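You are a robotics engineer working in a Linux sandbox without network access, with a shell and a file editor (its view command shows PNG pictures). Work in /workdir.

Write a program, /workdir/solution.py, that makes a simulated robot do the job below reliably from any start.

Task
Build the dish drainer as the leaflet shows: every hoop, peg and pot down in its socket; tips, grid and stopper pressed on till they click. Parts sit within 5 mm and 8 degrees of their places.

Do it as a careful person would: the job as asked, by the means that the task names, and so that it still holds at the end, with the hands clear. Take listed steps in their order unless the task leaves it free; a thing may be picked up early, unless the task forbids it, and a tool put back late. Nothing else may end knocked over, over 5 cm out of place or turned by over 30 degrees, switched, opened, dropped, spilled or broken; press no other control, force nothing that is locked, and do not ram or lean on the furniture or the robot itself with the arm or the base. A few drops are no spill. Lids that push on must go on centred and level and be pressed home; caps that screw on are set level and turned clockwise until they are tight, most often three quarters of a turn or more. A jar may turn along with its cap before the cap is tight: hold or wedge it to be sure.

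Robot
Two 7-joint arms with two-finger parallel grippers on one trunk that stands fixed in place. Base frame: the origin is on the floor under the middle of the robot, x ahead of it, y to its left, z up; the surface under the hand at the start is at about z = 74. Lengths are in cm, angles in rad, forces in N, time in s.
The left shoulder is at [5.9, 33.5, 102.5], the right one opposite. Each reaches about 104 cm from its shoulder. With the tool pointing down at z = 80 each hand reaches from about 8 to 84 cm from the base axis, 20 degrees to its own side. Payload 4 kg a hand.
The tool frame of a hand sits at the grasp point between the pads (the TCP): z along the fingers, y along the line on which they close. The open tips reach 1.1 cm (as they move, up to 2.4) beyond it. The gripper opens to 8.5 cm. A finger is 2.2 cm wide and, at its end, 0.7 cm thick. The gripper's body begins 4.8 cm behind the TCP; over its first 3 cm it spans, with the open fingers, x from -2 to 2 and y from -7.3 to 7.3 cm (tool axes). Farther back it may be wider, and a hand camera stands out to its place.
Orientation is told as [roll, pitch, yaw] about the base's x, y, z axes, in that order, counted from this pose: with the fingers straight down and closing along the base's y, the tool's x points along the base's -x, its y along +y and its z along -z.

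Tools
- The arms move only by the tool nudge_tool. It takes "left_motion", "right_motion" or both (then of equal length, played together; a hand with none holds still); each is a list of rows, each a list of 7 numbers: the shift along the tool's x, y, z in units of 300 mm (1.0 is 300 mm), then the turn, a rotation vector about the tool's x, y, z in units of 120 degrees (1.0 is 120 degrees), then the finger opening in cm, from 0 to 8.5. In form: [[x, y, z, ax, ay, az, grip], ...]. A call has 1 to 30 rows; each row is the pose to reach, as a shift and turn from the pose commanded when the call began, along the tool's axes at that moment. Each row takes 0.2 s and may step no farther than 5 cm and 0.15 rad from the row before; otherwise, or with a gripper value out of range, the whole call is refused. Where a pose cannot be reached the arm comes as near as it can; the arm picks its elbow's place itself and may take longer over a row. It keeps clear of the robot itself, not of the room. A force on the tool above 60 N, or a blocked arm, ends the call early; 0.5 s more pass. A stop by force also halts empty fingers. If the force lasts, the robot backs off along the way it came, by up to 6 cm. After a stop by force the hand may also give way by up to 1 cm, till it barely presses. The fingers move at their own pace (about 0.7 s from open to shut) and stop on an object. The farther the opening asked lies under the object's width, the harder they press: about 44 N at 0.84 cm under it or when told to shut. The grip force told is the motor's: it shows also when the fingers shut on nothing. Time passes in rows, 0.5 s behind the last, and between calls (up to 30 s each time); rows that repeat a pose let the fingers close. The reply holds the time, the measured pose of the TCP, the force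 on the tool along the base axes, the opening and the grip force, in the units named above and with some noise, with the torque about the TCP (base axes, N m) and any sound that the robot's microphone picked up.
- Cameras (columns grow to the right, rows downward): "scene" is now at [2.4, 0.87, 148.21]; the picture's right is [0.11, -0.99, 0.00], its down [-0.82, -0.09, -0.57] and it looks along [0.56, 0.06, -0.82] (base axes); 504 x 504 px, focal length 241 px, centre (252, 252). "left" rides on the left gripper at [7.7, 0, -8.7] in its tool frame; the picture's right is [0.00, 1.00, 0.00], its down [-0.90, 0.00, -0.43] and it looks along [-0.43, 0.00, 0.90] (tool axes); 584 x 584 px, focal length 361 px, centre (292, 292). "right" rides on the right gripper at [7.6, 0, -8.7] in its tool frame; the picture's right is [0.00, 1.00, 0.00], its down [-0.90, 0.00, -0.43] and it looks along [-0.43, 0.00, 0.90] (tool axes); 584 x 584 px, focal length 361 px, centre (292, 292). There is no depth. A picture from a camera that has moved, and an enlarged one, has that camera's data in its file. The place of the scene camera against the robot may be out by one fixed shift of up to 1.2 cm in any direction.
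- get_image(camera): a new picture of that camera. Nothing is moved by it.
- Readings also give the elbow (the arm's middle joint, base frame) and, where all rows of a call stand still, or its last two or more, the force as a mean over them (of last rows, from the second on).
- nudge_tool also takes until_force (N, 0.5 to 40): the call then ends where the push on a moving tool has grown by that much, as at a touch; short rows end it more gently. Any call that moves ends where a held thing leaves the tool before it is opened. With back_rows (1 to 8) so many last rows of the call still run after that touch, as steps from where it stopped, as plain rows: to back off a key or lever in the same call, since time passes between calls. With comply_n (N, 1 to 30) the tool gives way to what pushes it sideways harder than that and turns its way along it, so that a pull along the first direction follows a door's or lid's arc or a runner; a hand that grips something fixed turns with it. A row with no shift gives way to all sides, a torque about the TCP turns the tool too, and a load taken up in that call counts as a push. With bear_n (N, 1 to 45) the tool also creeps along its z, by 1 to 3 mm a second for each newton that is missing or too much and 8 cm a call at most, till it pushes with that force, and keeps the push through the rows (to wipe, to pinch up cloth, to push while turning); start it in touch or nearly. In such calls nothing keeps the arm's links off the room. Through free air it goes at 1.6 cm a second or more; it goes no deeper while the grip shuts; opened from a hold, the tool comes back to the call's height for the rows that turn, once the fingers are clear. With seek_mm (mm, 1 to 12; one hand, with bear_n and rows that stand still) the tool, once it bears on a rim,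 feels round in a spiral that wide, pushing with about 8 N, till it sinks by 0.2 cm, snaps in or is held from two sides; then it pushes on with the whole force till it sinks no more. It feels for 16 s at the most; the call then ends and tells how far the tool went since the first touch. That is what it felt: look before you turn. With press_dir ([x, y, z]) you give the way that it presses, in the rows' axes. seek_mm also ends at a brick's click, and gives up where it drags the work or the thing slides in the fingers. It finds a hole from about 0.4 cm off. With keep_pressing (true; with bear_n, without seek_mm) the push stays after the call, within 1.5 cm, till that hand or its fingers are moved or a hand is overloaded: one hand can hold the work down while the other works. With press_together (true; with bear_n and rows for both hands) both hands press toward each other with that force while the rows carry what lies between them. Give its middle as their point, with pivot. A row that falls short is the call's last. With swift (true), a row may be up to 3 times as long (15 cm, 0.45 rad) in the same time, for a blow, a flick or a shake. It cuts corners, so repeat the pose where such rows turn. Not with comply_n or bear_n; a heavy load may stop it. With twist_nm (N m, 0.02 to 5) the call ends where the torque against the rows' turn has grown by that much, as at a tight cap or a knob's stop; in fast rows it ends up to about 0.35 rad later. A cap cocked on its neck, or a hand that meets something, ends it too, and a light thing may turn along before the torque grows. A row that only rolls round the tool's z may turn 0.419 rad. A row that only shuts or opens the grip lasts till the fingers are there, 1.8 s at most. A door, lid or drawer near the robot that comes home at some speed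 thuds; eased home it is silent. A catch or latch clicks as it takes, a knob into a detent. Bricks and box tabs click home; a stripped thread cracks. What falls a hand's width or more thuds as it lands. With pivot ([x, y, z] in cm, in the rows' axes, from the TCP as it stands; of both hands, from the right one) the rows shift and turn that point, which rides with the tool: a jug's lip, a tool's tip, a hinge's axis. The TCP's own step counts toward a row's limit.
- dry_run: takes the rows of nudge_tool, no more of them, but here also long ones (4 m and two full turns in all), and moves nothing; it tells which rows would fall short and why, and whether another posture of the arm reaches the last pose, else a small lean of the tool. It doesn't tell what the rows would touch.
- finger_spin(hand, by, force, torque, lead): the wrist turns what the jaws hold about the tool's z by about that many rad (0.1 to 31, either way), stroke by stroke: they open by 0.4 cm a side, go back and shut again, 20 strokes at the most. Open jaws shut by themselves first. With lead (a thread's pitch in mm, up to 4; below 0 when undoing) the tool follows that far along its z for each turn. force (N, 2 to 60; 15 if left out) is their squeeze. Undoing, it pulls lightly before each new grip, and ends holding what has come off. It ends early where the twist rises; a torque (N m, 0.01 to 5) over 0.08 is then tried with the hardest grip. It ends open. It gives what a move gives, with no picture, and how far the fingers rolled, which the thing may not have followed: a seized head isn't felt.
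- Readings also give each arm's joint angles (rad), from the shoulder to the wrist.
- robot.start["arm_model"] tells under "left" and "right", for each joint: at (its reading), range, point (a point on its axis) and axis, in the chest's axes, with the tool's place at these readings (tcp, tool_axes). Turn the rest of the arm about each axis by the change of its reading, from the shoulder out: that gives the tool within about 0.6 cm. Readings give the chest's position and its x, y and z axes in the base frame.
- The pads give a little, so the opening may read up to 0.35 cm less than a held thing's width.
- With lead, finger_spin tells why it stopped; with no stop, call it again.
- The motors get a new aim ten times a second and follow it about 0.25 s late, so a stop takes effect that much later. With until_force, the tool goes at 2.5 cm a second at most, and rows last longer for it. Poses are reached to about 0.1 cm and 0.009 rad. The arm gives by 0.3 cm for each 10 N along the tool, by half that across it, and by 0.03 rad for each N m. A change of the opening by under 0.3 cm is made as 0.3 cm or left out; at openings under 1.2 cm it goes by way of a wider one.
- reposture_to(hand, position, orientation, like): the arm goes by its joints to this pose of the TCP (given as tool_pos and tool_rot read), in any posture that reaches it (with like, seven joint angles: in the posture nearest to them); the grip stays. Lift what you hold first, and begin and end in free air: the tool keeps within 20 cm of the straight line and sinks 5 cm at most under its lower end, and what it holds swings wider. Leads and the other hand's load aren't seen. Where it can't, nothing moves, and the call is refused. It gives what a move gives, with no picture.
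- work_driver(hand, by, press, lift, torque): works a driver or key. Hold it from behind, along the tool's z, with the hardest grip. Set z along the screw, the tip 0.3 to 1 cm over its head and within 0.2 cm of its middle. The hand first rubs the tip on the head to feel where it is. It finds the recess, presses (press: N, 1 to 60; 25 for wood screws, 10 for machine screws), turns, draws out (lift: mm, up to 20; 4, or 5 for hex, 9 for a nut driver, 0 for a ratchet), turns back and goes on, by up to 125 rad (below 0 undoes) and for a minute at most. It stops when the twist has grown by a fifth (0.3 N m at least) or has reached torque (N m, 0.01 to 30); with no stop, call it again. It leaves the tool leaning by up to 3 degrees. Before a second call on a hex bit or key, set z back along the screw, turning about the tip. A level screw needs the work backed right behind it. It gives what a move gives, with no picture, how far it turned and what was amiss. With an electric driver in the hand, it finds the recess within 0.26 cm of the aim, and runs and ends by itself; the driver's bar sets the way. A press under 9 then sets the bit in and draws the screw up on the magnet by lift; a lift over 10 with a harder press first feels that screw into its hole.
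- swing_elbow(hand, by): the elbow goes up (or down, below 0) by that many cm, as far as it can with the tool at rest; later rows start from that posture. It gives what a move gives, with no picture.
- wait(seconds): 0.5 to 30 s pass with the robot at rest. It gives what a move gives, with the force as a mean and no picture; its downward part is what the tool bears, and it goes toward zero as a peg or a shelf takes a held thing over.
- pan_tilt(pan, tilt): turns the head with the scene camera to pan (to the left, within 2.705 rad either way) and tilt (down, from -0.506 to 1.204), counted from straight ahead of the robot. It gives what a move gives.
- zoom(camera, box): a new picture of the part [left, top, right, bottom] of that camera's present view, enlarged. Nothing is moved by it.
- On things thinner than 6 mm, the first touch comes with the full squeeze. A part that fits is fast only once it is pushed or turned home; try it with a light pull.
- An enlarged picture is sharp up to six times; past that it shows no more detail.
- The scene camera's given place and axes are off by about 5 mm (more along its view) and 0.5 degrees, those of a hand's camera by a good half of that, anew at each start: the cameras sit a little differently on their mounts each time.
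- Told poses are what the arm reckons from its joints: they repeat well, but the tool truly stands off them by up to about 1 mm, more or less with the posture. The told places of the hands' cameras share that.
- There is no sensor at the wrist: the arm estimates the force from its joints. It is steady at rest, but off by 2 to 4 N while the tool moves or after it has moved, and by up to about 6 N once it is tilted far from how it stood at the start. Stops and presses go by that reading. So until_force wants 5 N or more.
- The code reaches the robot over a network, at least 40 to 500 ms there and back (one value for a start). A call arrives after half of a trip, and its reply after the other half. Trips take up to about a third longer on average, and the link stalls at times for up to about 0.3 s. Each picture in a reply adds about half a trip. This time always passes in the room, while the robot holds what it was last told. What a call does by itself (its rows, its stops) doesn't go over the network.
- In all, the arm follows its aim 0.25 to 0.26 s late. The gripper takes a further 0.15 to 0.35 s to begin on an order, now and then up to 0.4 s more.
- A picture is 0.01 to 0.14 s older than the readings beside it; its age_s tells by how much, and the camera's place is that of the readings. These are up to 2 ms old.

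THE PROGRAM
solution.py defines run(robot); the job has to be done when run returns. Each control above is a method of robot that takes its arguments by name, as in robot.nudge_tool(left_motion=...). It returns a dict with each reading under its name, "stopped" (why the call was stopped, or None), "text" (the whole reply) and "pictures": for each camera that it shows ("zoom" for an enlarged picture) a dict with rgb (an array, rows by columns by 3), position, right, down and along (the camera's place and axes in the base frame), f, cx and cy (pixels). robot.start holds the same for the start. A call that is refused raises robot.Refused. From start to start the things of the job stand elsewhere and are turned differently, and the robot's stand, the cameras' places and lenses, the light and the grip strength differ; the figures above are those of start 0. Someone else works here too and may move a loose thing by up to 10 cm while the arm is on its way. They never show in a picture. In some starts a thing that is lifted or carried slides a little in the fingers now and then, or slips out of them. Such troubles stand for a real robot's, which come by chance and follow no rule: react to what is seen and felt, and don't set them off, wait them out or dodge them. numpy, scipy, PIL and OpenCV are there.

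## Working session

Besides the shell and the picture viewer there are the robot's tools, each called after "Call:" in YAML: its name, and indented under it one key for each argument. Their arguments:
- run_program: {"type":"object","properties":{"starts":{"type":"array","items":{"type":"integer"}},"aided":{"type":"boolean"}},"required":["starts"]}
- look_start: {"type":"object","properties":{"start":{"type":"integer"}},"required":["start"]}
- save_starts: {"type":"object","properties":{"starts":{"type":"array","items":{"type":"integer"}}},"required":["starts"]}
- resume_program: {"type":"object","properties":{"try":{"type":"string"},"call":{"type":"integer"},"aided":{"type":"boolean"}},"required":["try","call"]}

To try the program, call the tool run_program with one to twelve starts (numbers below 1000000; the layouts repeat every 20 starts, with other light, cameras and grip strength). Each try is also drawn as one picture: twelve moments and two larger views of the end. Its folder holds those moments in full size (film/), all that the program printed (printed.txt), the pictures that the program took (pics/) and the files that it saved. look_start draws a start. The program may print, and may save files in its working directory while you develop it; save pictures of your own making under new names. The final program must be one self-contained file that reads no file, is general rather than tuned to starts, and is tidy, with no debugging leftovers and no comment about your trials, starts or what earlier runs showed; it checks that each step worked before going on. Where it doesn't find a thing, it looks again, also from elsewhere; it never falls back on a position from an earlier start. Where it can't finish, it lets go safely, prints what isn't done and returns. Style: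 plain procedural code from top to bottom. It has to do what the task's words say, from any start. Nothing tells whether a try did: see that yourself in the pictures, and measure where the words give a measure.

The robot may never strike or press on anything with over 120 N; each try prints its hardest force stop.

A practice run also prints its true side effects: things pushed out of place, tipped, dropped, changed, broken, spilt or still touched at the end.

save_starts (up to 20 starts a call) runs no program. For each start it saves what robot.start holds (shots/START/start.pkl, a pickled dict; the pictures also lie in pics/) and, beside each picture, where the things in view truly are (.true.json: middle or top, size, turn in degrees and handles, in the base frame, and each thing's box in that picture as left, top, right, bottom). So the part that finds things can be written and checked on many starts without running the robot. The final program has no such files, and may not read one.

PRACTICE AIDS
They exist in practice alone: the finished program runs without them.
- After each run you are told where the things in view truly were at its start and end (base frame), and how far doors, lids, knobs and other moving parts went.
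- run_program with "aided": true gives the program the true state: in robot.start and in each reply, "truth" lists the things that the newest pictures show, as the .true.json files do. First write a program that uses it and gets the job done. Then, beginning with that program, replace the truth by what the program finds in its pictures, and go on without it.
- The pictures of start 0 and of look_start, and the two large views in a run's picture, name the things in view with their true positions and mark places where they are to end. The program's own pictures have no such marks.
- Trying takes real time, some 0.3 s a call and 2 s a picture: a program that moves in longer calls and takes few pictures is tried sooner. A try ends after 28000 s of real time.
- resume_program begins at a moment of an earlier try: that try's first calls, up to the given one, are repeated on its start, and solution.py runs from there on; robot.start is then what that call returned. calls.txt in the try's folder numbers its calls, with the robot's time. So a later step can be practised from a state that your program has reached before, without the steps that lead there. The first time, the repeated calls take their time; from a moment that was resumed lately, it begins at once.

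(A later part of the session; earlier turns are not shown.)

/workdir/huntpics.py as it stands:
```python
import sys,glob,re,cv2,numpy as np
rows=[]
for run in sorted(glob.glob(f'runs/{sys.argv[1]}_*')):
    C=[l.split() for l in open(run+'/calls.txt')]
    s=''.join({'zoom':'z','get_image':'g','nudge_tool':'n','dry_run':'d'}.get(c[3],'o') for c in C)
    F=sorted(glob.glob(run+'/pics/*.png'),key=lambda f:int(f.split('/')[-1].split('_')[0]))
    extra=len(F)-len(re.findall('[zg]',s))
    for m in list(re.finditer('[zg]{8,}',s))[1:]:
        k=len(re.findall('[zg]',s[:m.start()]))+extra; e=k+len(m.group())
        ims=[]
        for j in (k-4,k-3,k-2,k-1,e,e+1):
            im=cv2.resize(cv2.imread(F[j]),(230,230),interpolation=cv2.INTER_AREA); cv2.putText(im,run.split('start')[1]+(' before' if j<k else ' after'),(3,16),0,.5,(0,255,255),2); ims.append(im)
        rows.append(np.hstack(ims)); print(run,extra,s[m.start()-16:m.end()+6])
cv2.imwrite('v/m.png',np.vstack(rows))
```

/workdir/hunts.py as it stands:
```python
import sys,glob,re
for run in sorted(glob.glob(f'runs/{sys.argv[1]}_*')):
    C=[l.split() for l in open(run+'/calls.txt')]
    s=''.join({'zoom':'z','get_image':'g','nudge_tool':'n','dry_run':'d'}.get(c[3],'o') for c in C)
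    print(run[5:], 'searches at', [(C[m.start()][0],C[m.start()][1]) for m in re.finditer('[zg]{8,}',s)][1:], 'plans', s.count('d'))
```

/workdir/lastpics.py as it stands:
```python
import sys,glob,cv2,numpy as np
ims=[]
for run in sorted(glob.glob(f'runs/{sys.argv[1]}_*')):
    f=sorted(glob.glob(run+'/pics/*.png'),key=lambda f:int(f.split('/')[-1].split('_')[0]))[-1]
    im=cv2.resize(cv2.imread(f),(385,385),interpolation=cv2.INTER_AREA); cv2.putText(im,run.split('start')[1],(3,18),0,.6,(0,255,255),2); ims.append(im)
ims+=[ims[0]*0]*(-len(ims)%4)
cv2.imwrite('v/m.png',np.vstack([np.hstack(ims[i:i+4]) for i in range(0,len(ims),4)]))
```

View /workdir/v/m.png

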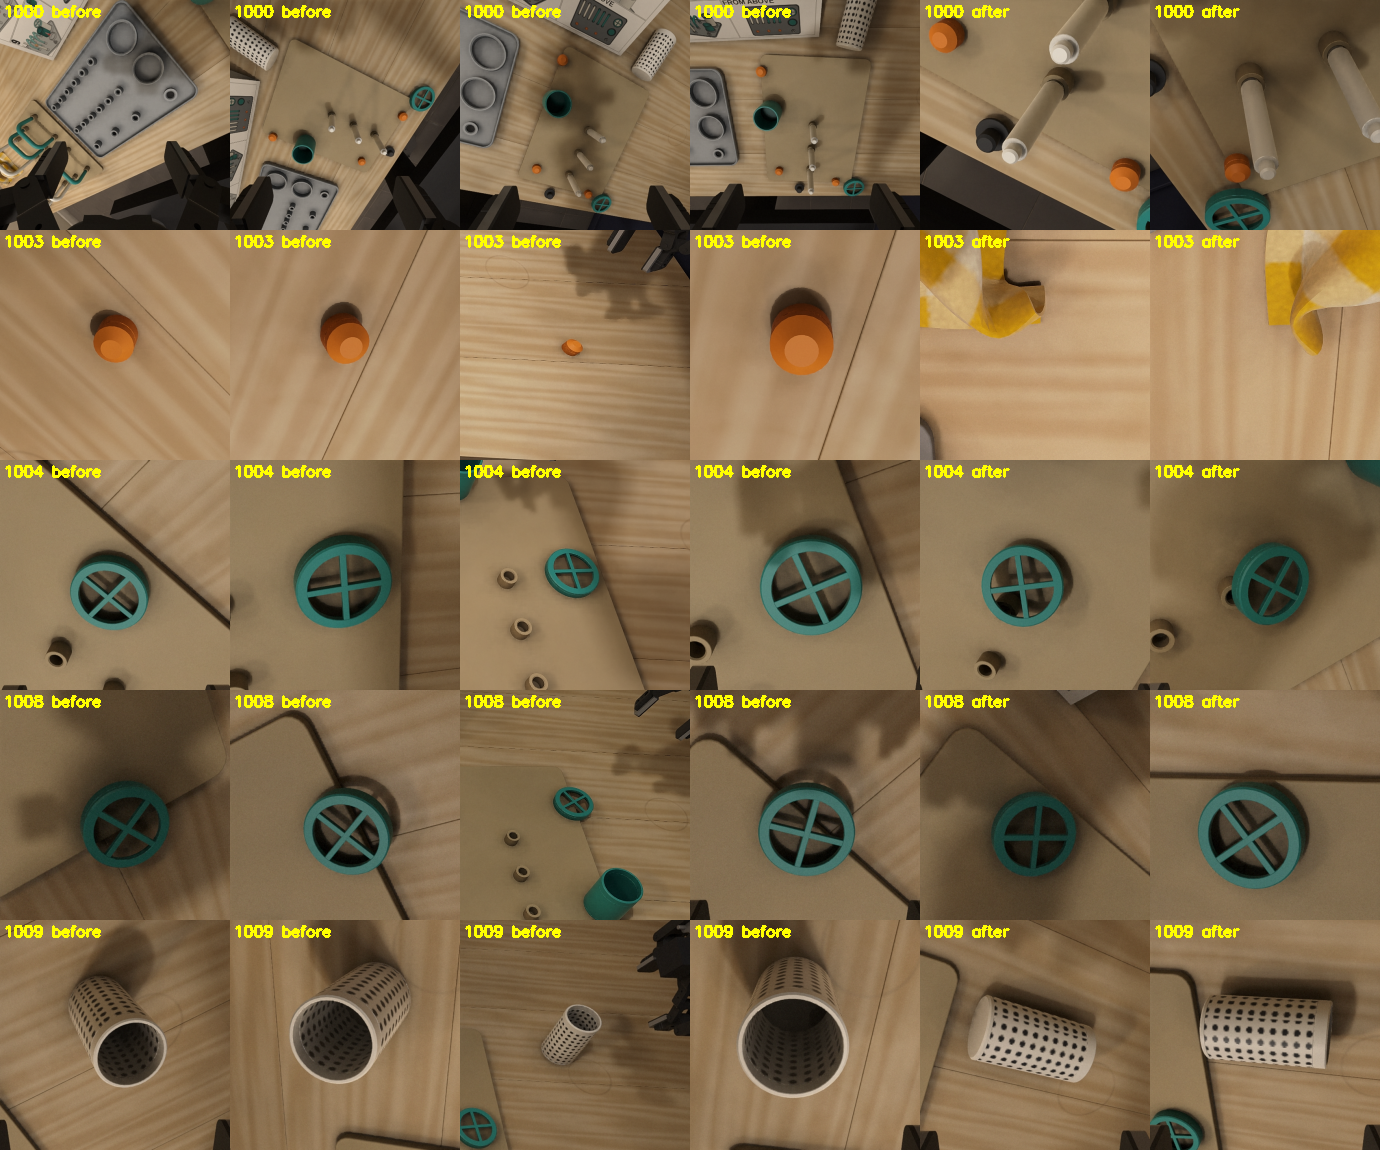

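```bash
cd /workdir; cmp solution.py v/final_032.py && echo same
```

```text
same
```

Call:
run_program:
  starts: [1010,1011,1012,1013,1014,1015,1016,1017,1018,1019]
  aided: false

```text
start 1010: the program ran to its end; ended at 773 s after 509 calls; force stops 0; side effects: none; picture: runs/033_start1010/film.png
truly, at the start (base frame, cm): drainer base middle [52.8, -1.7, 75.3], turned -90.0 degrees; tall hoop middle [46.0, 36.0, 80.6], turned -90.0 degrees; tall hoop middle [61.0, 36.0, 80.6], turned -90.0 degrees; tall hoop middle [46.0, 28.5, 80.6], turned -90.0 degrees; low hoop middle [61.0, 28.5, 78.9], turned -90.0 degrees; low hoop middle [46.0, 21.0, 78.9], turned -90.0 degrees; low hoop middle [61.0, 21.0, 78.9], turned -90.0 degrees; glass peg middle [42.0, -34.5, 80.2], turned -90.0 degrees; glass peg middle [48.2, -34.5, 80.2], turned -90.0 degrees; glass peg middle [54.4, -34.5, 80.2], turned -90.0 degrees; cutlery pot middle [71.8, -38.7, 79.3], turned -101.0 degrees; brush pot middle [67.7, -30.1, 78.1], turned -54.0 degrees; peg tip middle [58.5, -30.2, 75.7], turned -163.0 degrees; peg tip middle [56.9, -22.9, 75.7], turned 2.0 degrees; peg tip middle [51.2, -19.3, 74.9], turned -164.0 degrees; cutlery grid middle [53.6, -44.8, 75.4], turned -164.0 degrees
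truly, at the end (base frame, cm): drainer base middle [52.8, -1.7, 75.3], turned -90.0 degrees; tall hoop middle [56.8, 5.1, 80.5], turned -90.0 degrees; tall hoop middle [56.8, 8.6, 80.5], turned -90.0 degrees; tall hoop middle [56.7, 12.1, 80.5], turned -90.0 degrees; low hoop middle [56.8, -5.4, 78.8], turned -90.0 degrees; low hoop middle [56.8, -1.9, 78.8], turned -90.0 degrees; low hoop middle [56.8, 1.6, 78.8], turned -90.0 degrees; glass peg middle [44.9, 10.8, 80.1], turned -45.0 degrees; glass peg middle [44.9, 3.3, 80.1], turned -45.0 degrees; glass peg middle [44.9, -4.2, 80.1], turned -52.0 degrees; cutlery pot middle [59.6, -13.4, 79.6], turned -71.0 degrees; brush pot middle [51.5, -13.4, 78.0], turned -31.0 degrees; peg tip middle [44.9, -4.2, 85.6], turned -128.0 degrees; peg tip middle [44.9, 3.3, 85.6], turned 33.0 degrees; peg tip middle [44.9, 10.8, 85.6], turned -72.0 degrees; cutlery grid middle [59.6, -13.4, 84.3], turned -130.0 degrees

start 1011: the program ran to its end; ended at 726 s after 494 calls; force stops 0; side effects: none; picture: runs/033_start1011/film.png
truly, at the start (base frame, cm): drainer base middle [42.9, 2.1, 75.3], turned -91.0 degrees; tall hoop middle [31.6, 42.8, 80.6], turned -94.0 degrees; tall hoop middle [46.5, 41.7, 80.6], turned -94.0 degrees; tall hoop middle [31.0, 35.3, 80.6], turned -94.0 degrees; low hoop middle [45.9, 34.2, 78.9], turned -94.0 degrees; low hoop middle [30.4, 27.8, 78.9], turned -94.0 degrees; low hoop middle [45.4, 26.7, 78.9], turned -94.0 degrees; glass peg middle [27.0, -29.5, 80.2], turned -90.0 degrees; glass peg middle [33.2, -29.5, 80.2], turned -90.0 degrees; glass peg middle [39.4, -29.5, 80.2], turned -90.0 degrees; cutlery pot middle [47.7, -31.4, 79.7], turned -93.0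 degrees; brush pot middle [53.3, -22.0, 78.1], turned 81.0 degrees; peg tip middle [41.3, -18.2, 75.7], turned 179.0 degrees; peg tip middle [38.6, -34.8, 75.7], turned 154.0 degrees; peg tip middle [50.3, -42.4, 75.3], turned 133.0 degrees; cutlery grid middle [29.8, -38.1, 75.4], turned -78.0 degrees
truly, at the end (base frame, cm): drainer base middle [42.9, 2.1, 75.3], turned -91.0 degrees; tall hoop middle [47.1, 8.8, 80.5], turned -91.0 degrees; tall hoop middle [47.1, 12.6, 80.5], turned -91.0 degrees; tall hoop middle [47.2, 15.8, 80.5], turned -91.0 degrees; low hoop middle [46.9, -1.7, 78.8], turned -91.0 degrees; low hoop middle [47.0, 1.8, 78.8], turned -91.0 degrees; low hoop middle [47.0, 5.3, 78.8], turned -91.0 degrees; glass peg middle [35.1, -0.3, 80.1], turned -61.0 degrees; glass peg middle [35.3, 14.6, 80.1], turned -168.0 degrees; glass peg middle [35.2, 7.2, 80.1], turned -40.0 degrees; cutlery pot middle [49.7, -9.7, 79.6], turned -71.0 degrees; brush pot middle [41.6, -9.6, 78.0], turned 105.0 degrees; peg tip middle [35.3, 14.6, 85.6], turned -150.0 degrees; peg tip middle [35.2, 7.2, 85.6], turned -149.0 degrees; peg tip middle [35.1, -0.3, 85.6], turned -18.0 degrees; cutlery grid middle [49.7, -9.7, 84.3], turned -37.0 degrees

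start 1012: the program ran to its end; ended at 711 s after 493 calls; force stops 0; side effects: none; picture: runs/033_start1012/film.png
truly, at the start (base frame, cm): drainer base middle [52.6, 2.3, 75.3], turned -93.0 degrees; tall hoop middle [40.6, 42.7, 80.6], turned -89.0 degrees; tall hoop middle [55.6, 42.9, 80.6], turned -89.0 degrees; tall hoop middle [40.7, 35.2, 80.6], turned -89.0 degrees; low hoop middle [55.7, 35.4, 78.9], turned -89.0 degrees; low hoop middle [40.8, 27.7, 78.9], turned -89.0 degrees; low hoop middle [55.8, 27.9, 78.9], turned -89.0 degrees; glass peg middle [37.0, -29.5, 80.2], turned -90.0 degrees; glass peg middle [43.2, -29.5, 80.2], turned -90.0 degrees; glass peg middle [49.4, -29.5, 80.2], turned -90.0 degrees; cutlery pot middle [66.7, -35.5, 79.3], turned -104.0 degrees; brush pot middle [31.0, -27.6, 77.8], turned -97.0 degrees; peg tip middle [62.7, -41.4, 75.7], turned -92.0 degrees; peg tip middle [29.0, -36.8, 75.0], turned 51.0 degrees; peg tip middle [44.4, -19.9, 75.7], turned 115.0 degrees; cutlery grid middle [55.5, -35.7, 75.4], turned 107.0 degrees
truly, at the end (base frame, cm): drainer base middle [52.6, 2.3, 75.3], turned -93.0 degrees; tall hoop middle [57.0, 8.9, 80.5], turned -93.0 degrees; tall hoop middle [57.2, 12.3, 80.5], turned -93.0 degrees; tall hoop middle [57.4, 16.2, 80.5], turned -93.0 degrees; low hoop middle [56.4, -1.6, 78.8], turned -93.0 degrees; low hoop middle [56.6, 1.9, 78.8], turned -93.0 degrees; low hoop middle [56.8, 5.4, 78.8], turned -93.0 degrees; glass peg middle [44.7, 0.2, 80.1], turned -63.0 degrees; glass peg middle [45.5, 15.2, 80.1], turned -47.0 degrees; glass peg middle [45.1, 7.7, 80.1], turned -49.0 degrees; cutlery pot middle [58.8, -9.7, 79.6], turned -74.0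 degrees; brush pot middle [50.8, -9.2, 78.0], turned 53.0 degrees; peg tip middle [44.7, 0.2, 85.6], turned -43.0 degrees; peg tip middle [45.1, 7.7, 85.6], turned -84.0 degrees; peg tip middle [45.5, 15.2, 85.6], turned 141.0 degrees; cutlery grid middle [58.8, -9.7, 84.3], turned 132.0 degrees

start 1013: the program ran to its end; ended at 682 s after 440 calls; force stops 0; side effects: none; picture: runs/033_start1013/film.png
truly, at the start (base frame, cm): drainer base middle [57.6, 10.3, 75.3], turned -91.0 degrees; tall hoop middle [45.2, 50.1, 80.6], turned -84.0 degrees; tall hoop middle [60.1, 51.7, 80.6], turned -84.0 degrees; tall hoop middle [46.1, 42.6, 80.6], turned -84.0 degrees; low hoop middle [61.0, 44.3, 78.9], turned -84.0 degrees; low hoop middle [46.9, 35.2, 78.9], turned -84.0 degrees; low hoop middle [61.8, 36.8, 78.9], turned -84.0 degrees; glass peg middle [40.7, -26.1, 80.2], turned -87.0 degrees; glass peg middle [46.9, -25.8, 80.2], turned -87.0 degrees; glass peg middle [53.1, -25.5, 80.2], turned -87.0 degrees; cutlery pot middle [65.6, -29.7, 79.7], turned 160.0 degrees; brush pot middle [69.6, -21.0, 77.8], turned 124.0 degrees; peg tip middle [39.5, -10.3, 74.9], turned -7.0 degrees; peg tip middle [37.9, -20.8, 75.7], turned 68.0 degrees; peg tip middle [37.2, -32.8, 75.7], turned 35.0 degrees; cutlery grid middle [50.6, -36.9, 75.4], turned -158.0 degrees
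truly, at the end (base frame, cm): drainer base middle [57.6, 10.3, 75.3], turned -91.0 degrees; tall hoop middle [61.7, 17.0, 80.5], turned -91.0 degrees; tall hoop middle [61.7, 20.5, 80.5], turned -90.0 degrees; tall hoop middle [61.8, 24.0, 80.5], turned -90.0 degrees; low hoop middle [61.6, 6.5, 78.8], turned -91.0 degrees; low hoop middle [61.6, 10.0, 78.8], turned -90.0 degrees; low hoop middle [61.6, 13.5, 78.8], turned -91.0 degrees; glass peg middle [49.8, 7.9, 80.1], turned -55.0 degrees; glass peg middle [49.8, 15.3, 80.1], turned -50.0 degrees; glass peg middle [49.9, 22.9, 80.1], turned -42.0 degrees; cutlery pot middle [64.3, -1.4, 79.6], turned -177.0 degrees; brush pot middle [56.3, -1.3, 78.0], turned 137.0 degrees; peg tip middle [49.9, 22.9, 85.6], turned 28.0 degrees; peg tip middle [49.8, 15.3, 85.6], turned 9.0 degrees; peg tip middle [49.8, 7.9, 85.6], turned 77.0 degrees; cutlery grid middle [64.3, -1.4, 84.3], turned -64.0 degrees

start 1014: the program ran to its end; ended at 945 s after 495 calls; force stops 0; side effects: none; picture: runs/033_start1014/film.png
truly, at the start (base frame, cm): drainer base middle [43.9, 12.9, 75.3], turned -91.0 degrees; tall hoop middle [37.2, 52.4, 80.6], turned -93.0 degrees; tall hoop middle [52.2, 51.5, 80.6], turned -93.0 degrees; tall hoop middle [36.8, 44.9, 80.6], turned -93.0 degrees; low hoop middle [51.7, 44.0, 78.9], turned -93.0 degrees; low hoop middle [36.3, 37.4, 78.9], turned -93.0 degrees; low hoop middle [51.3, 36.5, 78.9], turned -93.0 degrees; glass peg middle [32.0, -19.5, 80.2], turned -90.0 degrees; glass peg middle [38.2, -19.5, 80.2], turned -90.0 degrees; glass peg middle [44.4, -19.5, 80.2], turned -90.0 degrees; cutlery pot middle [61.6, -26.0, 79.3], turned 72.0 degrees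; brush pot middle [58.2, -12.4, 78.1], turned 70.0 degrees; peg tip middle [26.4, -30.1, 75.3], turned 84.0 degrees; peg tip middle [28.4, -7.8, 75.7], turned -157.0 degrees; peg tip middle [52.9, -4.8, 75.0], turned 41.0 degrees; cutlery grid middle [43.0, -32.3, 75.2], turned -54.0 degrees
truly, at the end (base frame, cm): drainer base middle [43.9, 12.9, 75.3], turned -91.0 degrees; tall hoop middle [48.0, 19.6, 80.5], turned -91.0 degrees; tall hoop middle [48.1, 23.1, 80.5], turned -91.0 degrees; tall hoop middle [48.2, 26.6, 80.5], turned -91.0 degrees; low hoop middle [47.9, 9.1, 78.8], turned -91.0 degrees; low hoop middle [48.0, 12.6, 78.8], turned -91.0 degrees; low hoop middle [48.0, 16.2, 78.8], turned -91.0 degrees; glass peg middle [36.2, 18.0, 80.1], turned -66.0 degrees; glass peg middle [36.3, 25.5, 80.1], turned -66.0 degrees; glass peg middle [36.1, 10.5, 80.1], turned -57.0 degrees; cutlery pot middle [50.5, 1.1, 79.6], turned 101.0 degrees; brush pot middle [42.5, 1.3, 78.0], turned 68.0 degrees; peg tip middle [36.1, 10.5, 85.6], turned 178.0 degrees; peg tip middle [36.3, 25.5, 85.6], turned -162.0 degrees; peg tip middle [36.2, 18.0, 85.6], turned -154.0 degrees; cutlery grid middle [50.5, 1.1, 84.3], turned -12.0 degrees

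start 1015: the program ran to its end; ended at 728 s after 420 calls; force stops 0; side effects: none; picture: runs/033_start1015/film.png
truly, at the start (base frame, cm): drainer base middle [43.0, 2.2, 75.3], turned 8.0 degrees; tall hoop middle [36.8, 41.1, 80.6], turned -94.0 degrees; tall hoop middle [51.8, 40.2, 80.6], turned -94.0 degrees; tall hoop middle [36.4, 33.7, 80.6], turned -94.0 degrees; low hoop middle [51.4, 32.7, 78.9], turned -94.0 degrees; low hoop middle [35.9, 26.2, 78.9], turned -94.0 degrees; low hoop middle [50.9, 25.3, 78.9], turned -94.0 degrees; glass peg middle [32.9, -26.3, 80.2], turned -89.0 degrees; glass peg middle [39.1, -26.2, 80.2], turned -89.0 degrees; glass peg middle [45.3, -26.2, 80.2], turned -89.0 degrees; cutlery pot middle [58.4, -30.2, 79.7], turned -70.0 degrees; brush pot middle [57.0, -17.4, 78.1], turned -104.0 degrees; peg tip middle [32.0, -29.8, 75.7], turned 94.0 degrees; peg tip middle [36.1, -22.5, 75.7], turned 170.0 degrees; peg tip middle [49.9, -21.6, 75.7], turned 25.0 degrees; cutlery grid middle [46.0, -34.2, 75.4], turned -89.0 degrees
truly, at the end (base frame, cm): drainer base middle [43.0, 2.2, 75.3], turned 8.0 degrees; tall hoop middle [32.3, 4.8, 80.5], turned -172.0 degrees; tall hoop middle [35.8, 5.3, 80.5], turned -172.0 degrees; tall hoop middle [28.9, 4.3, 80.5], turned -172.0 degrees; low hoop middle [46.2, 6.6, 78.8], turned -172.0 degrees; low hoop middle [39.3, 5.7, 78.8], turned -173.0 degrees; low hoop middle [42.7, 6.1, 78.8], turned -172.0 degrees; glass peg middle [31.7, -7.2, 80.1], turned -143.0 degrees; glass peg middle [39.1, -6.2, 80.1], turned -64.0 degrees; glass peg middle [46.5, -5.3, 80.1], turned -57.0 degrees; cutlery pot middle [53.8, 10.5, 79.6], turned -15.0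 degrees; brush pot middle [54.9, 2.5, 78.0], turned -84.0 degrees; peg tip middle [46.5, -5.3, 85.6], turned 125.0 degrees; peg tip middle [31.7, -7.2, 85.6], turned -168.0 degrees; peg tip middle [39.1, -6.2, 85.6], turned 46.0 degrees; cutlery grid middle [53.8, 10.5, 84.3], turned -50.0 degrees

start 1016: the program ran to its end; ended at 1064 s after 660 calls; force stops 0; side effects: none; picture: runs/033_start1016/film.png
truly, at the start (base frame, cm): drainer base middle [57.7, 5.5, 75.3], turned -92.0 degrees; tall hoop middle [56.0, 45.0, 80.6], turned -85.0 degrees; tall hoop middle [70.9, 46.3, 80.6], turned -85.0 degrees; tall hoop middle [56.6, 37.6, 80.6], turned -85.0 degrees; low hoop middle [71.6, 38.9, 78.9], turned -85.0 degrees; low hoop middle [57.3, 30.1, 78.9], turned -85.0 degrees; low hoop middle [72.2, 31.4, 78.9], turned -85.0 degrees; glass peg middle [45.5, -30.8, 80.2], turned -88.0 degrees; glass peg middle [51.7, -30.6, 80.2], turned -88.0 degrees; glass peg middle [57.9, -30.4, 80.2], turned -88.0 degrees; cutlery pot middle [72.2, -33.6, 79.7], turned 101.0 degrees; brush pot middle [68.0, -24.6, 78.1], turned -88.0 degrees; peg tip middle [48.1, -20.8, 75.7], turned 74.0 degrees; peg tip middle [53.8, -40.6, 75.7], turned -42.0 degrees; cutlery grid middle [45.3, -42.2, 75.4], turned -147.0 degrees; drain stopper middle [65.4, -38.5, 76.1], turned -60.0 degrees
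truly, at the end (base frame, cm): drainer base middle [57.7, 5.5, 75.3], turned -92.0 degrees; tall hoop middle [62.1, 15.6, 80.5], turned -92.0 degrees; tall hoop middle [61.9, 12.1, 80.5], turned 88.0 degrees; tall hoop middle [62.2, 18.8, 80.5], turned -92.0 degrees; low hoop middle [61.6, 1.6, 78.8], turned -92.0 degrees; low hoop middle [61.8, 8.6, 78.8], turned -92.0 degrees; low hoop middle [61.7, 5.1, 78.8], turned 88.0 degrees; glass peg middle [50.1, 10.7, 80.1], turned -50.0 degrees; glass peg middle [50.3, 18.2, 80.1], turned -38.0 degrees; glass peg middle [49.8, 3.2, 80.1], turned -46.0 degrees; cutlery pot middle [64.2, -6.5, 79.6], turned 126.0 degrees; brush pot middle [56.2, -6.2, 78.0], turned -65.0 degrees; peg tip middle [50.3, 18.2, 85.6], turned 76.0 degrees; peg tip middle [50.1, 10.7, 85.6], turned 36.0 degrees; peg tip middle [49.8, 3.2, 85.6], turned 159.0 degrees; cutlery grid middle [64.2, -6.5, 84.3], turned -158.0 degrees

start 1017: the program ran to its end; ended at 912 s after 558 calls; force stops 0; side effects: none; picture: runs/033_start1017/film.png
truly, at the start (base frame, cm): drainer base middle [49.6, 0.7, 75.3], turned -95.0 degrees; tall hoop middle [40.8, 43.0, 80.6], turned -89.0 degrees; tall hoop middle [55.8, 43.2, 80.6], turned -89.0 degrees; tall hoop middle [40.9, 35.5, 80.6], turned -89.0 degrees; low hoop middle [55.9, 35.7, 78.9], turned -89.0 degrees; low hoop middle [41.0, 28.0, 78.9], turned -89.0 degrees; low hoop middle [56.0, 28.2, 78.9], turned -89.0 degrees; glass peg middle [36.0, -34.3, 80.2], turned -86.0 degrees; glass peg middle [42.2, -33.9, 80.2], turned -86.0 degrees; glass peg middle [48.3, -33.5, 80.2], turned -86.0 degrees; cutlery pot middle [58.9, -26.0, 79.7], turned 64.0 degrees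; brush pot middle [42.3, -27.6, 78.1], turned 9.0 degrees; peg tip middle [32.6, -25.6, 75.7], turned -66.0 degrees; peg tip middle [41.5, -18.7, 74.9], turned -37.0 degrees; peg tip middle [60.0, -33.0, 75.7], turned 81.0 degrees; cutlery grid middle [46.7, -40.3, 75.4], turned -10.0 degrees
truly, at the end (base frame, cm): drainer base middle [49.6, 0.7, 75.3], turned -95.0 degrees; tall hoop middle [54.3, 7.0, 80.5], turned -96.0 degrees; tall hoop middle [54.6, 10.5, 80.5], turned -95.0 degrees; tall hoop middle [54.9, 14.0, 80.5], turned -96.0 degrees; low hoop middle [53.2, -3.4, 78.8], turned 85.0 degrees; low hoop middle [53.6, 0.1, 78.8], turned -95.0 degrees; low hoop middle [54.0, 3.6, 78.8], turned -95.0 degrees; glass peg middle [41.6, -1.2, 80.1], turned -89.0 degrees; glass peg middle [42.3, 6.4, 80.1], turned -42.0 degrees; glass peg middle [43.1, 13.9, 80.1], turned -39.0 degrees; cutlery pot middle [55.3, -11.6, 79.6], turned 76.0 degrees; brush pot middle [47.3, -10.9, 78.0], turned 33.0 degrees; peg tip middle [42.3, 6.4, 85.6], turned -102.0 degrees; peg tip middle [43.1, 13.9, 85.6], turned 0.0 degrees; peg tip middle [41.6, -1.2, 85.6], turned 122.0 degrees; cutlery grid middle [55.3, -11.6, 84.3], turned 31.0 degrees

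start 1018: the program ran to its end; ended at 763 s after 500 calls; force stops 0; side effects: none; picture: runs/033_start1018/film.png
truly, at the start (base frame, cm): drainer base middle [59.4, 3.9, 75.3], turned 100.0 degrees; tall hoop middle [52.0, 45.7, 80.6], turned -92.0 degrees; tall hoop middle [67.0, 45.2, 80.6], turned -92.0 degrees; tall hoop middle [51.8, 38.2, 80.6], turned -92.0 degrees; low hoop middle [66.8, 37.7, 78.9], turned -92.0 degrees; low hoop middle [51.6, 30.7, 78.9], turned -92.0 degrees; low hoop middle [66.6, 30.2, 78.9], turned -92.0 degrees; glass peg middle [47.0, -29.5, 80.2], turned -90.0 degrees; glass peg middle [53.2, -29.5, 80.2], turned -90.0 degrees; glass peg middle [59.4, -29.5, 80.2], turned -90.0 degrees; cutlery pot middle [60.6, -37.3, 79.7], turned 171.0 degrees; brush pot middle [72.2, -24.4, 78.1], turned -90.0 degrees; peg tip middle [41.3, -20.1, 74.9], turned 53.0 degrees; peg tip middle [41.5, -35.9, 75.3], turned 17.0 degrees; peg tip middle [53.1, -26.1, 75.7], turned 165.0 degrees; cutlery grid middle [48.5, -39.0, 75.4], turned 34.0 degrees
truly, at the end (base frame, cm): drainer base middle [59.4, 3.9, 75.3], turned 100.0 degrees; tall hoop middle [57.2, -6.9, 80.5], turned -81.0 degrees; tall hoop middle [56.6, -3.5, 80.5], turned -80.0 degrees; tall hoop middle [57.8, -10.4, 80.5], turned -80.0 degrees; low hoop middle [54.9, 6.9, 78.8], turned -80.0 degrees; low hoop middle [56.1, 0.0, 78.8], turned -80.0 degrees; low hoop middle [55.5, 3.4, 78.8], turned -80.0 degrees; glass peg middle [66.7, 7.6, 80.1], turned -99.0 degrees; glass peg middle [67.9, 0.2, 80.1], turned -71.0 degrees; glass peg middle [69.2, -7.2, 80.1], turned -77.0 degrees; cutlery pot middle [50.8, 14.3, 79.6], turned -111.0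 degrees; brush pot middle [58.8, 15.6, 78.0], turned -56.0 degrees; peg tip middle [67.9, 0.2, 85.6], turned -133.0 degrees; peg tip middle [66.7, 7.6, 85.6], turned 93.0 degrees; peg tip middle [69.2, -7.2, 85.6], turned 144.0 degrees; cutlery grid middle [50.8, 14.3, 84.3], turned 92.0 degrees

start 1019: the program ran to its end; ended at 689 s after 428 calls; force stops 0; side effects: none; picture: runs/033_start1019/film.png
truly, at the start (base frame, cm): drainer base middle [42.8, 5.7, 75.3], turned -1.0 degrees; tall hoop middle [36.2, 46.1, 80.6], turned -94.0 degrees; tall hoop middle [51.1, 45.0, 80.6], turned -94.0 degrees; tall hoop middle [35.6, 38.6, 80.6], turned -94.0 degrees; low hoop middle [50.6, 37.5, 78.9], turned -94.0 degrees; low hoop middle [35.1, 31.1, 78.9], turned -94.0 degrees; low hoop middle [50.1, 30.0, 78.9], turned -94.0 degrees; glass peg middle [30.8, -27.3, 80.2], turned -91.0 degrees; glass peg middle [37.0, -27.4, 80.2], turned -91.0 degrees; glass peg middle [43.2, -27.6, 80.2], turned -91.0 degrees; cutlery pot middle [53.8, -36.2, 79.7], turned 37.0 degrees; brush pot middle [35.6, -35.8, 78.1], turned 82.0 degrees; peg tip middle [47.1, -24.7, 75.7], turned 139.0 degrees; peg tip middle [51.8, -21.7, 75.7], turned -148.0 degrees; peg tip middle [26.5, -11.9, 74.9], turned -178.0 degrees; cutlery grid middle [43.6, -35.6, 75.4], turned -91.0 degrees
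truly, at the end (base frame, cm): drainer base middle [42.8, 5.7, 75.3], turned -1.0 degrees; tall hoop middle [32.6, 9.9, 80.5], turned 179.0 degrees; tall hoop middle [36.1, 9.9, 80.5], turned 179.0 degrees; tall hoop middle [29.1, 10.0, 80.5], turned 179.0 degrees; low hoop middle [46.5, 9.6, 78.8], turned 179.0 degrees; low hoop middle [39.6, 9.8, 78.8], turned 179.0 degrees; low hoop middle [43.0, 9.7, 78.8], turned 179.0 degrees; glass peg middle [30.1, -1.9, 80.1], turned -163.0 degrees; glass peg middle [37.6, -2.0, 80.1], turned -51.0 degrees; glass peg middle [45.1, -2.2, 80.1], turned -59.0 degrees; cutlery pot middle [54.6, 12.3, 79.6], turned 115.0 degrees; brush pot middle [54.5, 4.2, 78.0], turned 20.0 degrees; peg tip middle [45.1, -2.2, 85.6], turned 163.0 degrees; peg tip middle [37.6, -2.0, 85.6], turned -109.0 degrees; peg tip middle [30.1, -1.9, 85.7], turned 118.0 degrees; cutlery grid middle [54.6, 12.3, 84.3], turned -38.0 degrees
```

```bash
cd /workdir; cat runs/033_*/printed.txt | head; python3 hunts.py 033; python3 huntpics.py 033 && cp v/m.png v/hunts.png; python3 lastpics.py 033
```

```text
033_start1010 searches at [] plans 20
033_start1011 searches at [] plans 21
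033_start1012 searches at [] plans 19
033_start1013 searches at [] plans 16
033_start1014 searches at [] plans 19
033_start1015 searches at [] plans 16
033_start1016 searches at [('135', '231.6'), ('246', '429.4'), ('297', '510.8')] plans 25
033_start1017 searches at [('186', '320.2')] plans 24
033_start1018 searches at [] plans 19
033_start1019 searches at [] plans 16
runs/033_start1016 3 nnzzdnznnnnnnnnnzzzzzzzzgznznnzz
runs/033_start1016 3 nnzzdnznnnnnnnnnzzzzzzzzgznnznnz
runs/033_start1016 3 zzdnnznnnnonnnnnzzzzzzzzgznznnzz
runs/033_start1017 3 nnzzdnnznnnnnnnnzzzzzzzzgznznzzd
```

View /workdir/v/m.png

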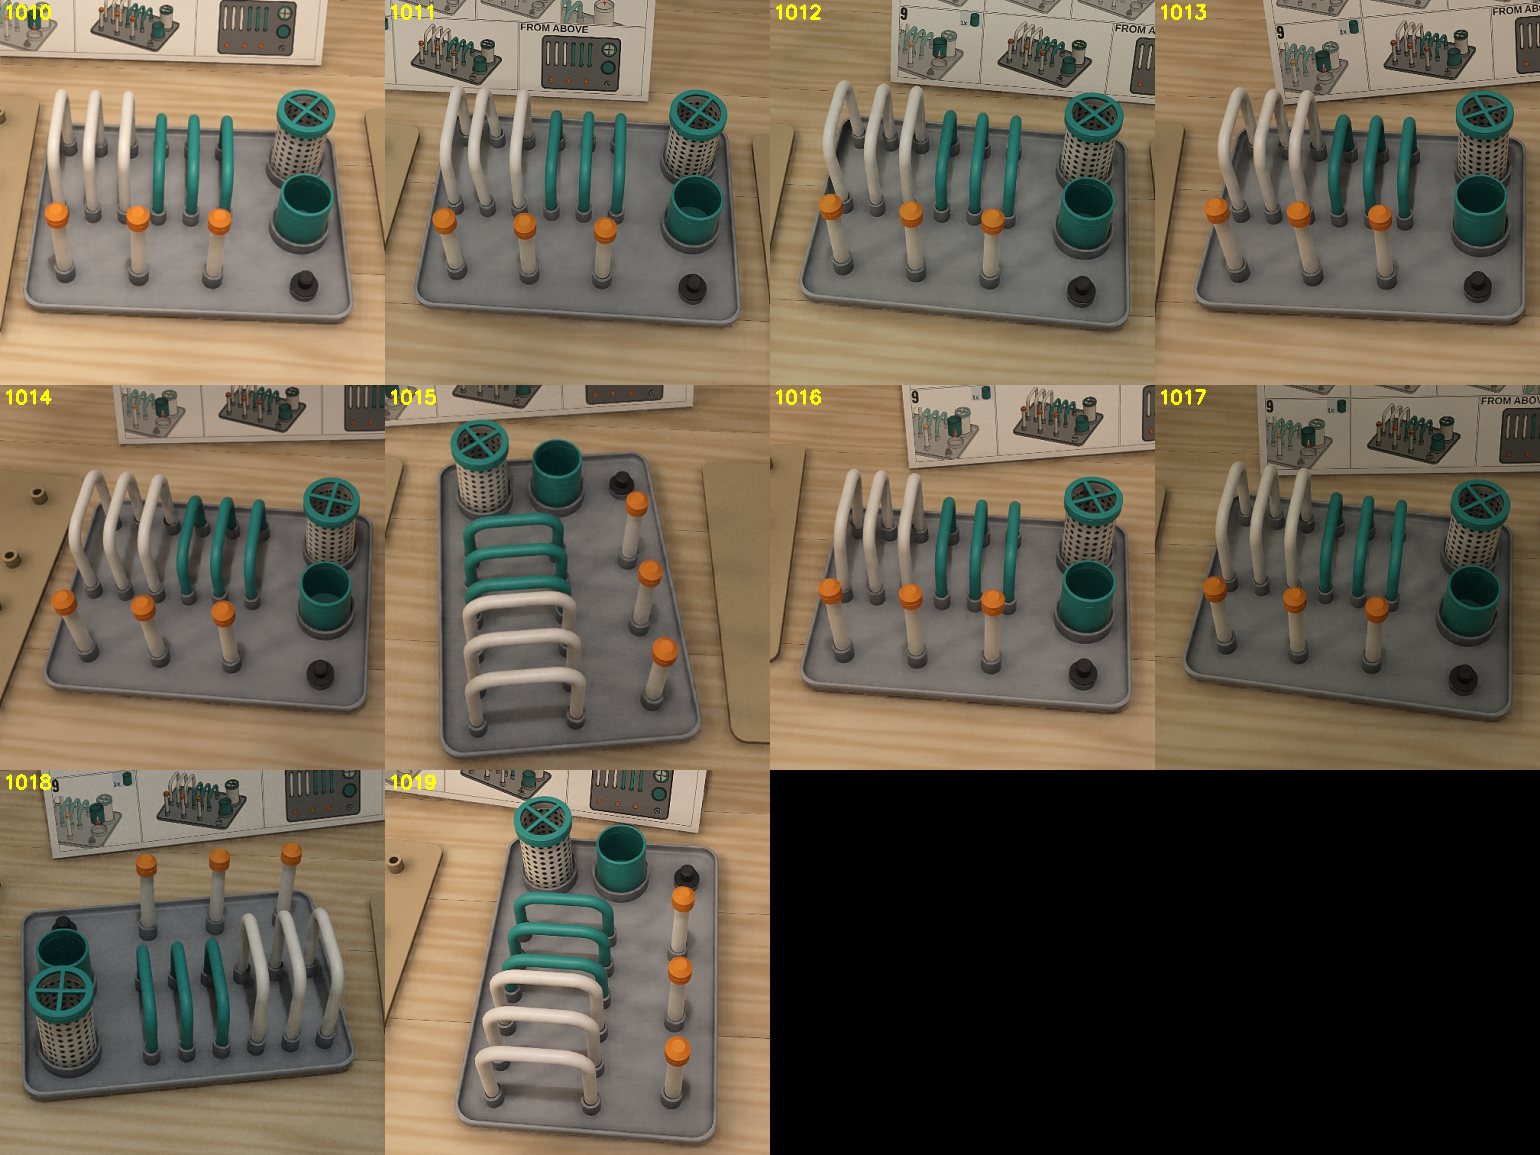

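View /workdir/v/hunts.png

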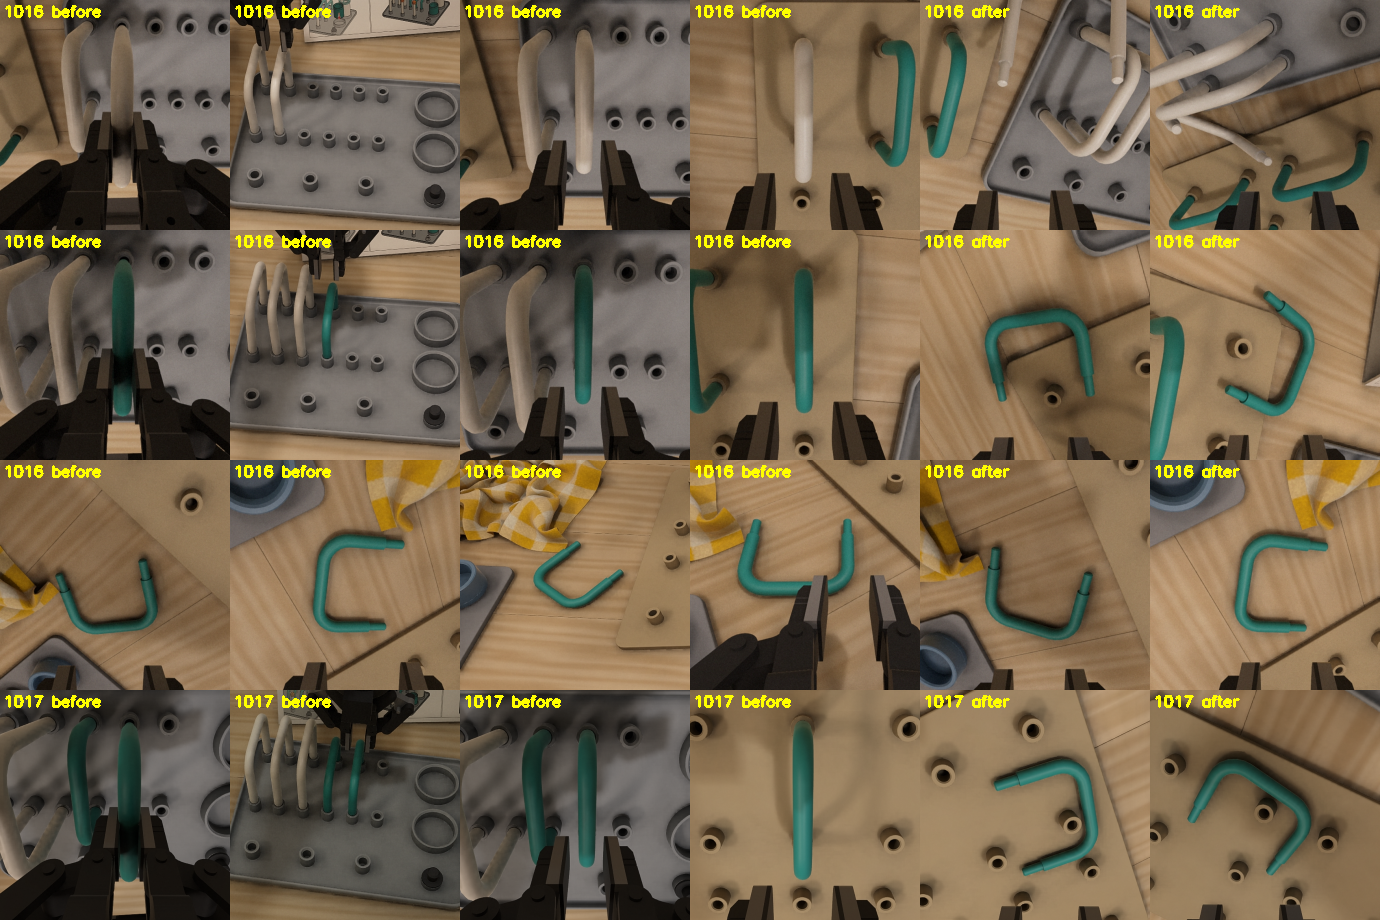

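```bash
cd /workdir && cmp solution.py runs/033_start1019/solution.py && cmp solution.py runs/032_start1000/solution.py && echo "identical to the tested file"; grep -nEi "truth|pickle|open\(|debug|dbg|todo|\.pkl|\.json|/workdir" solution.py; sed -n 1,12p solution.py; tail -24 solution.py
```

```text
identical to the tested file
632:            todo = np.flatnonzero(seen & (along < lengths - 3))
633:            if not len(todo):
635:            gaps = distances(pack, points[todo] + along[todo, None] * rays[todo]).min(0)
636:            seen[todo] = gaps > 0.06
637:            along[todo] += np.maximum(gaps, 0.25)
"""Builds the dish drainer in the order of its leaflet. Lengths are in cm, angles in rad, forces in N."""

import contextlib
import functools
import itertools
import re

import cv2
import numpy as np
from scipy.ndimage import maximum_filter1d
from scipy.optimize import least_squares
from scipy.spatial.transform import Rotation
    return steps


def run(robot):
    take_over(robot)
    set_up_cameras()
    done = set()
    try:
        if explore():
            for step in SEATS:
                if install(step):
                    done.add(step)
            done.difference_update(doubtful_steps())
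            for step in SEATS:
                if step not in done and install(step):
                    done.add(step)
    except robot.Refused as refusal:
        print("The robot refused:", refusal)
        if holding():
            set_down(None)
    park_both()
    for kind, k in SEATS:
        if (kind, k) not in done:
            print("Not done:", kind, k + 1)
```

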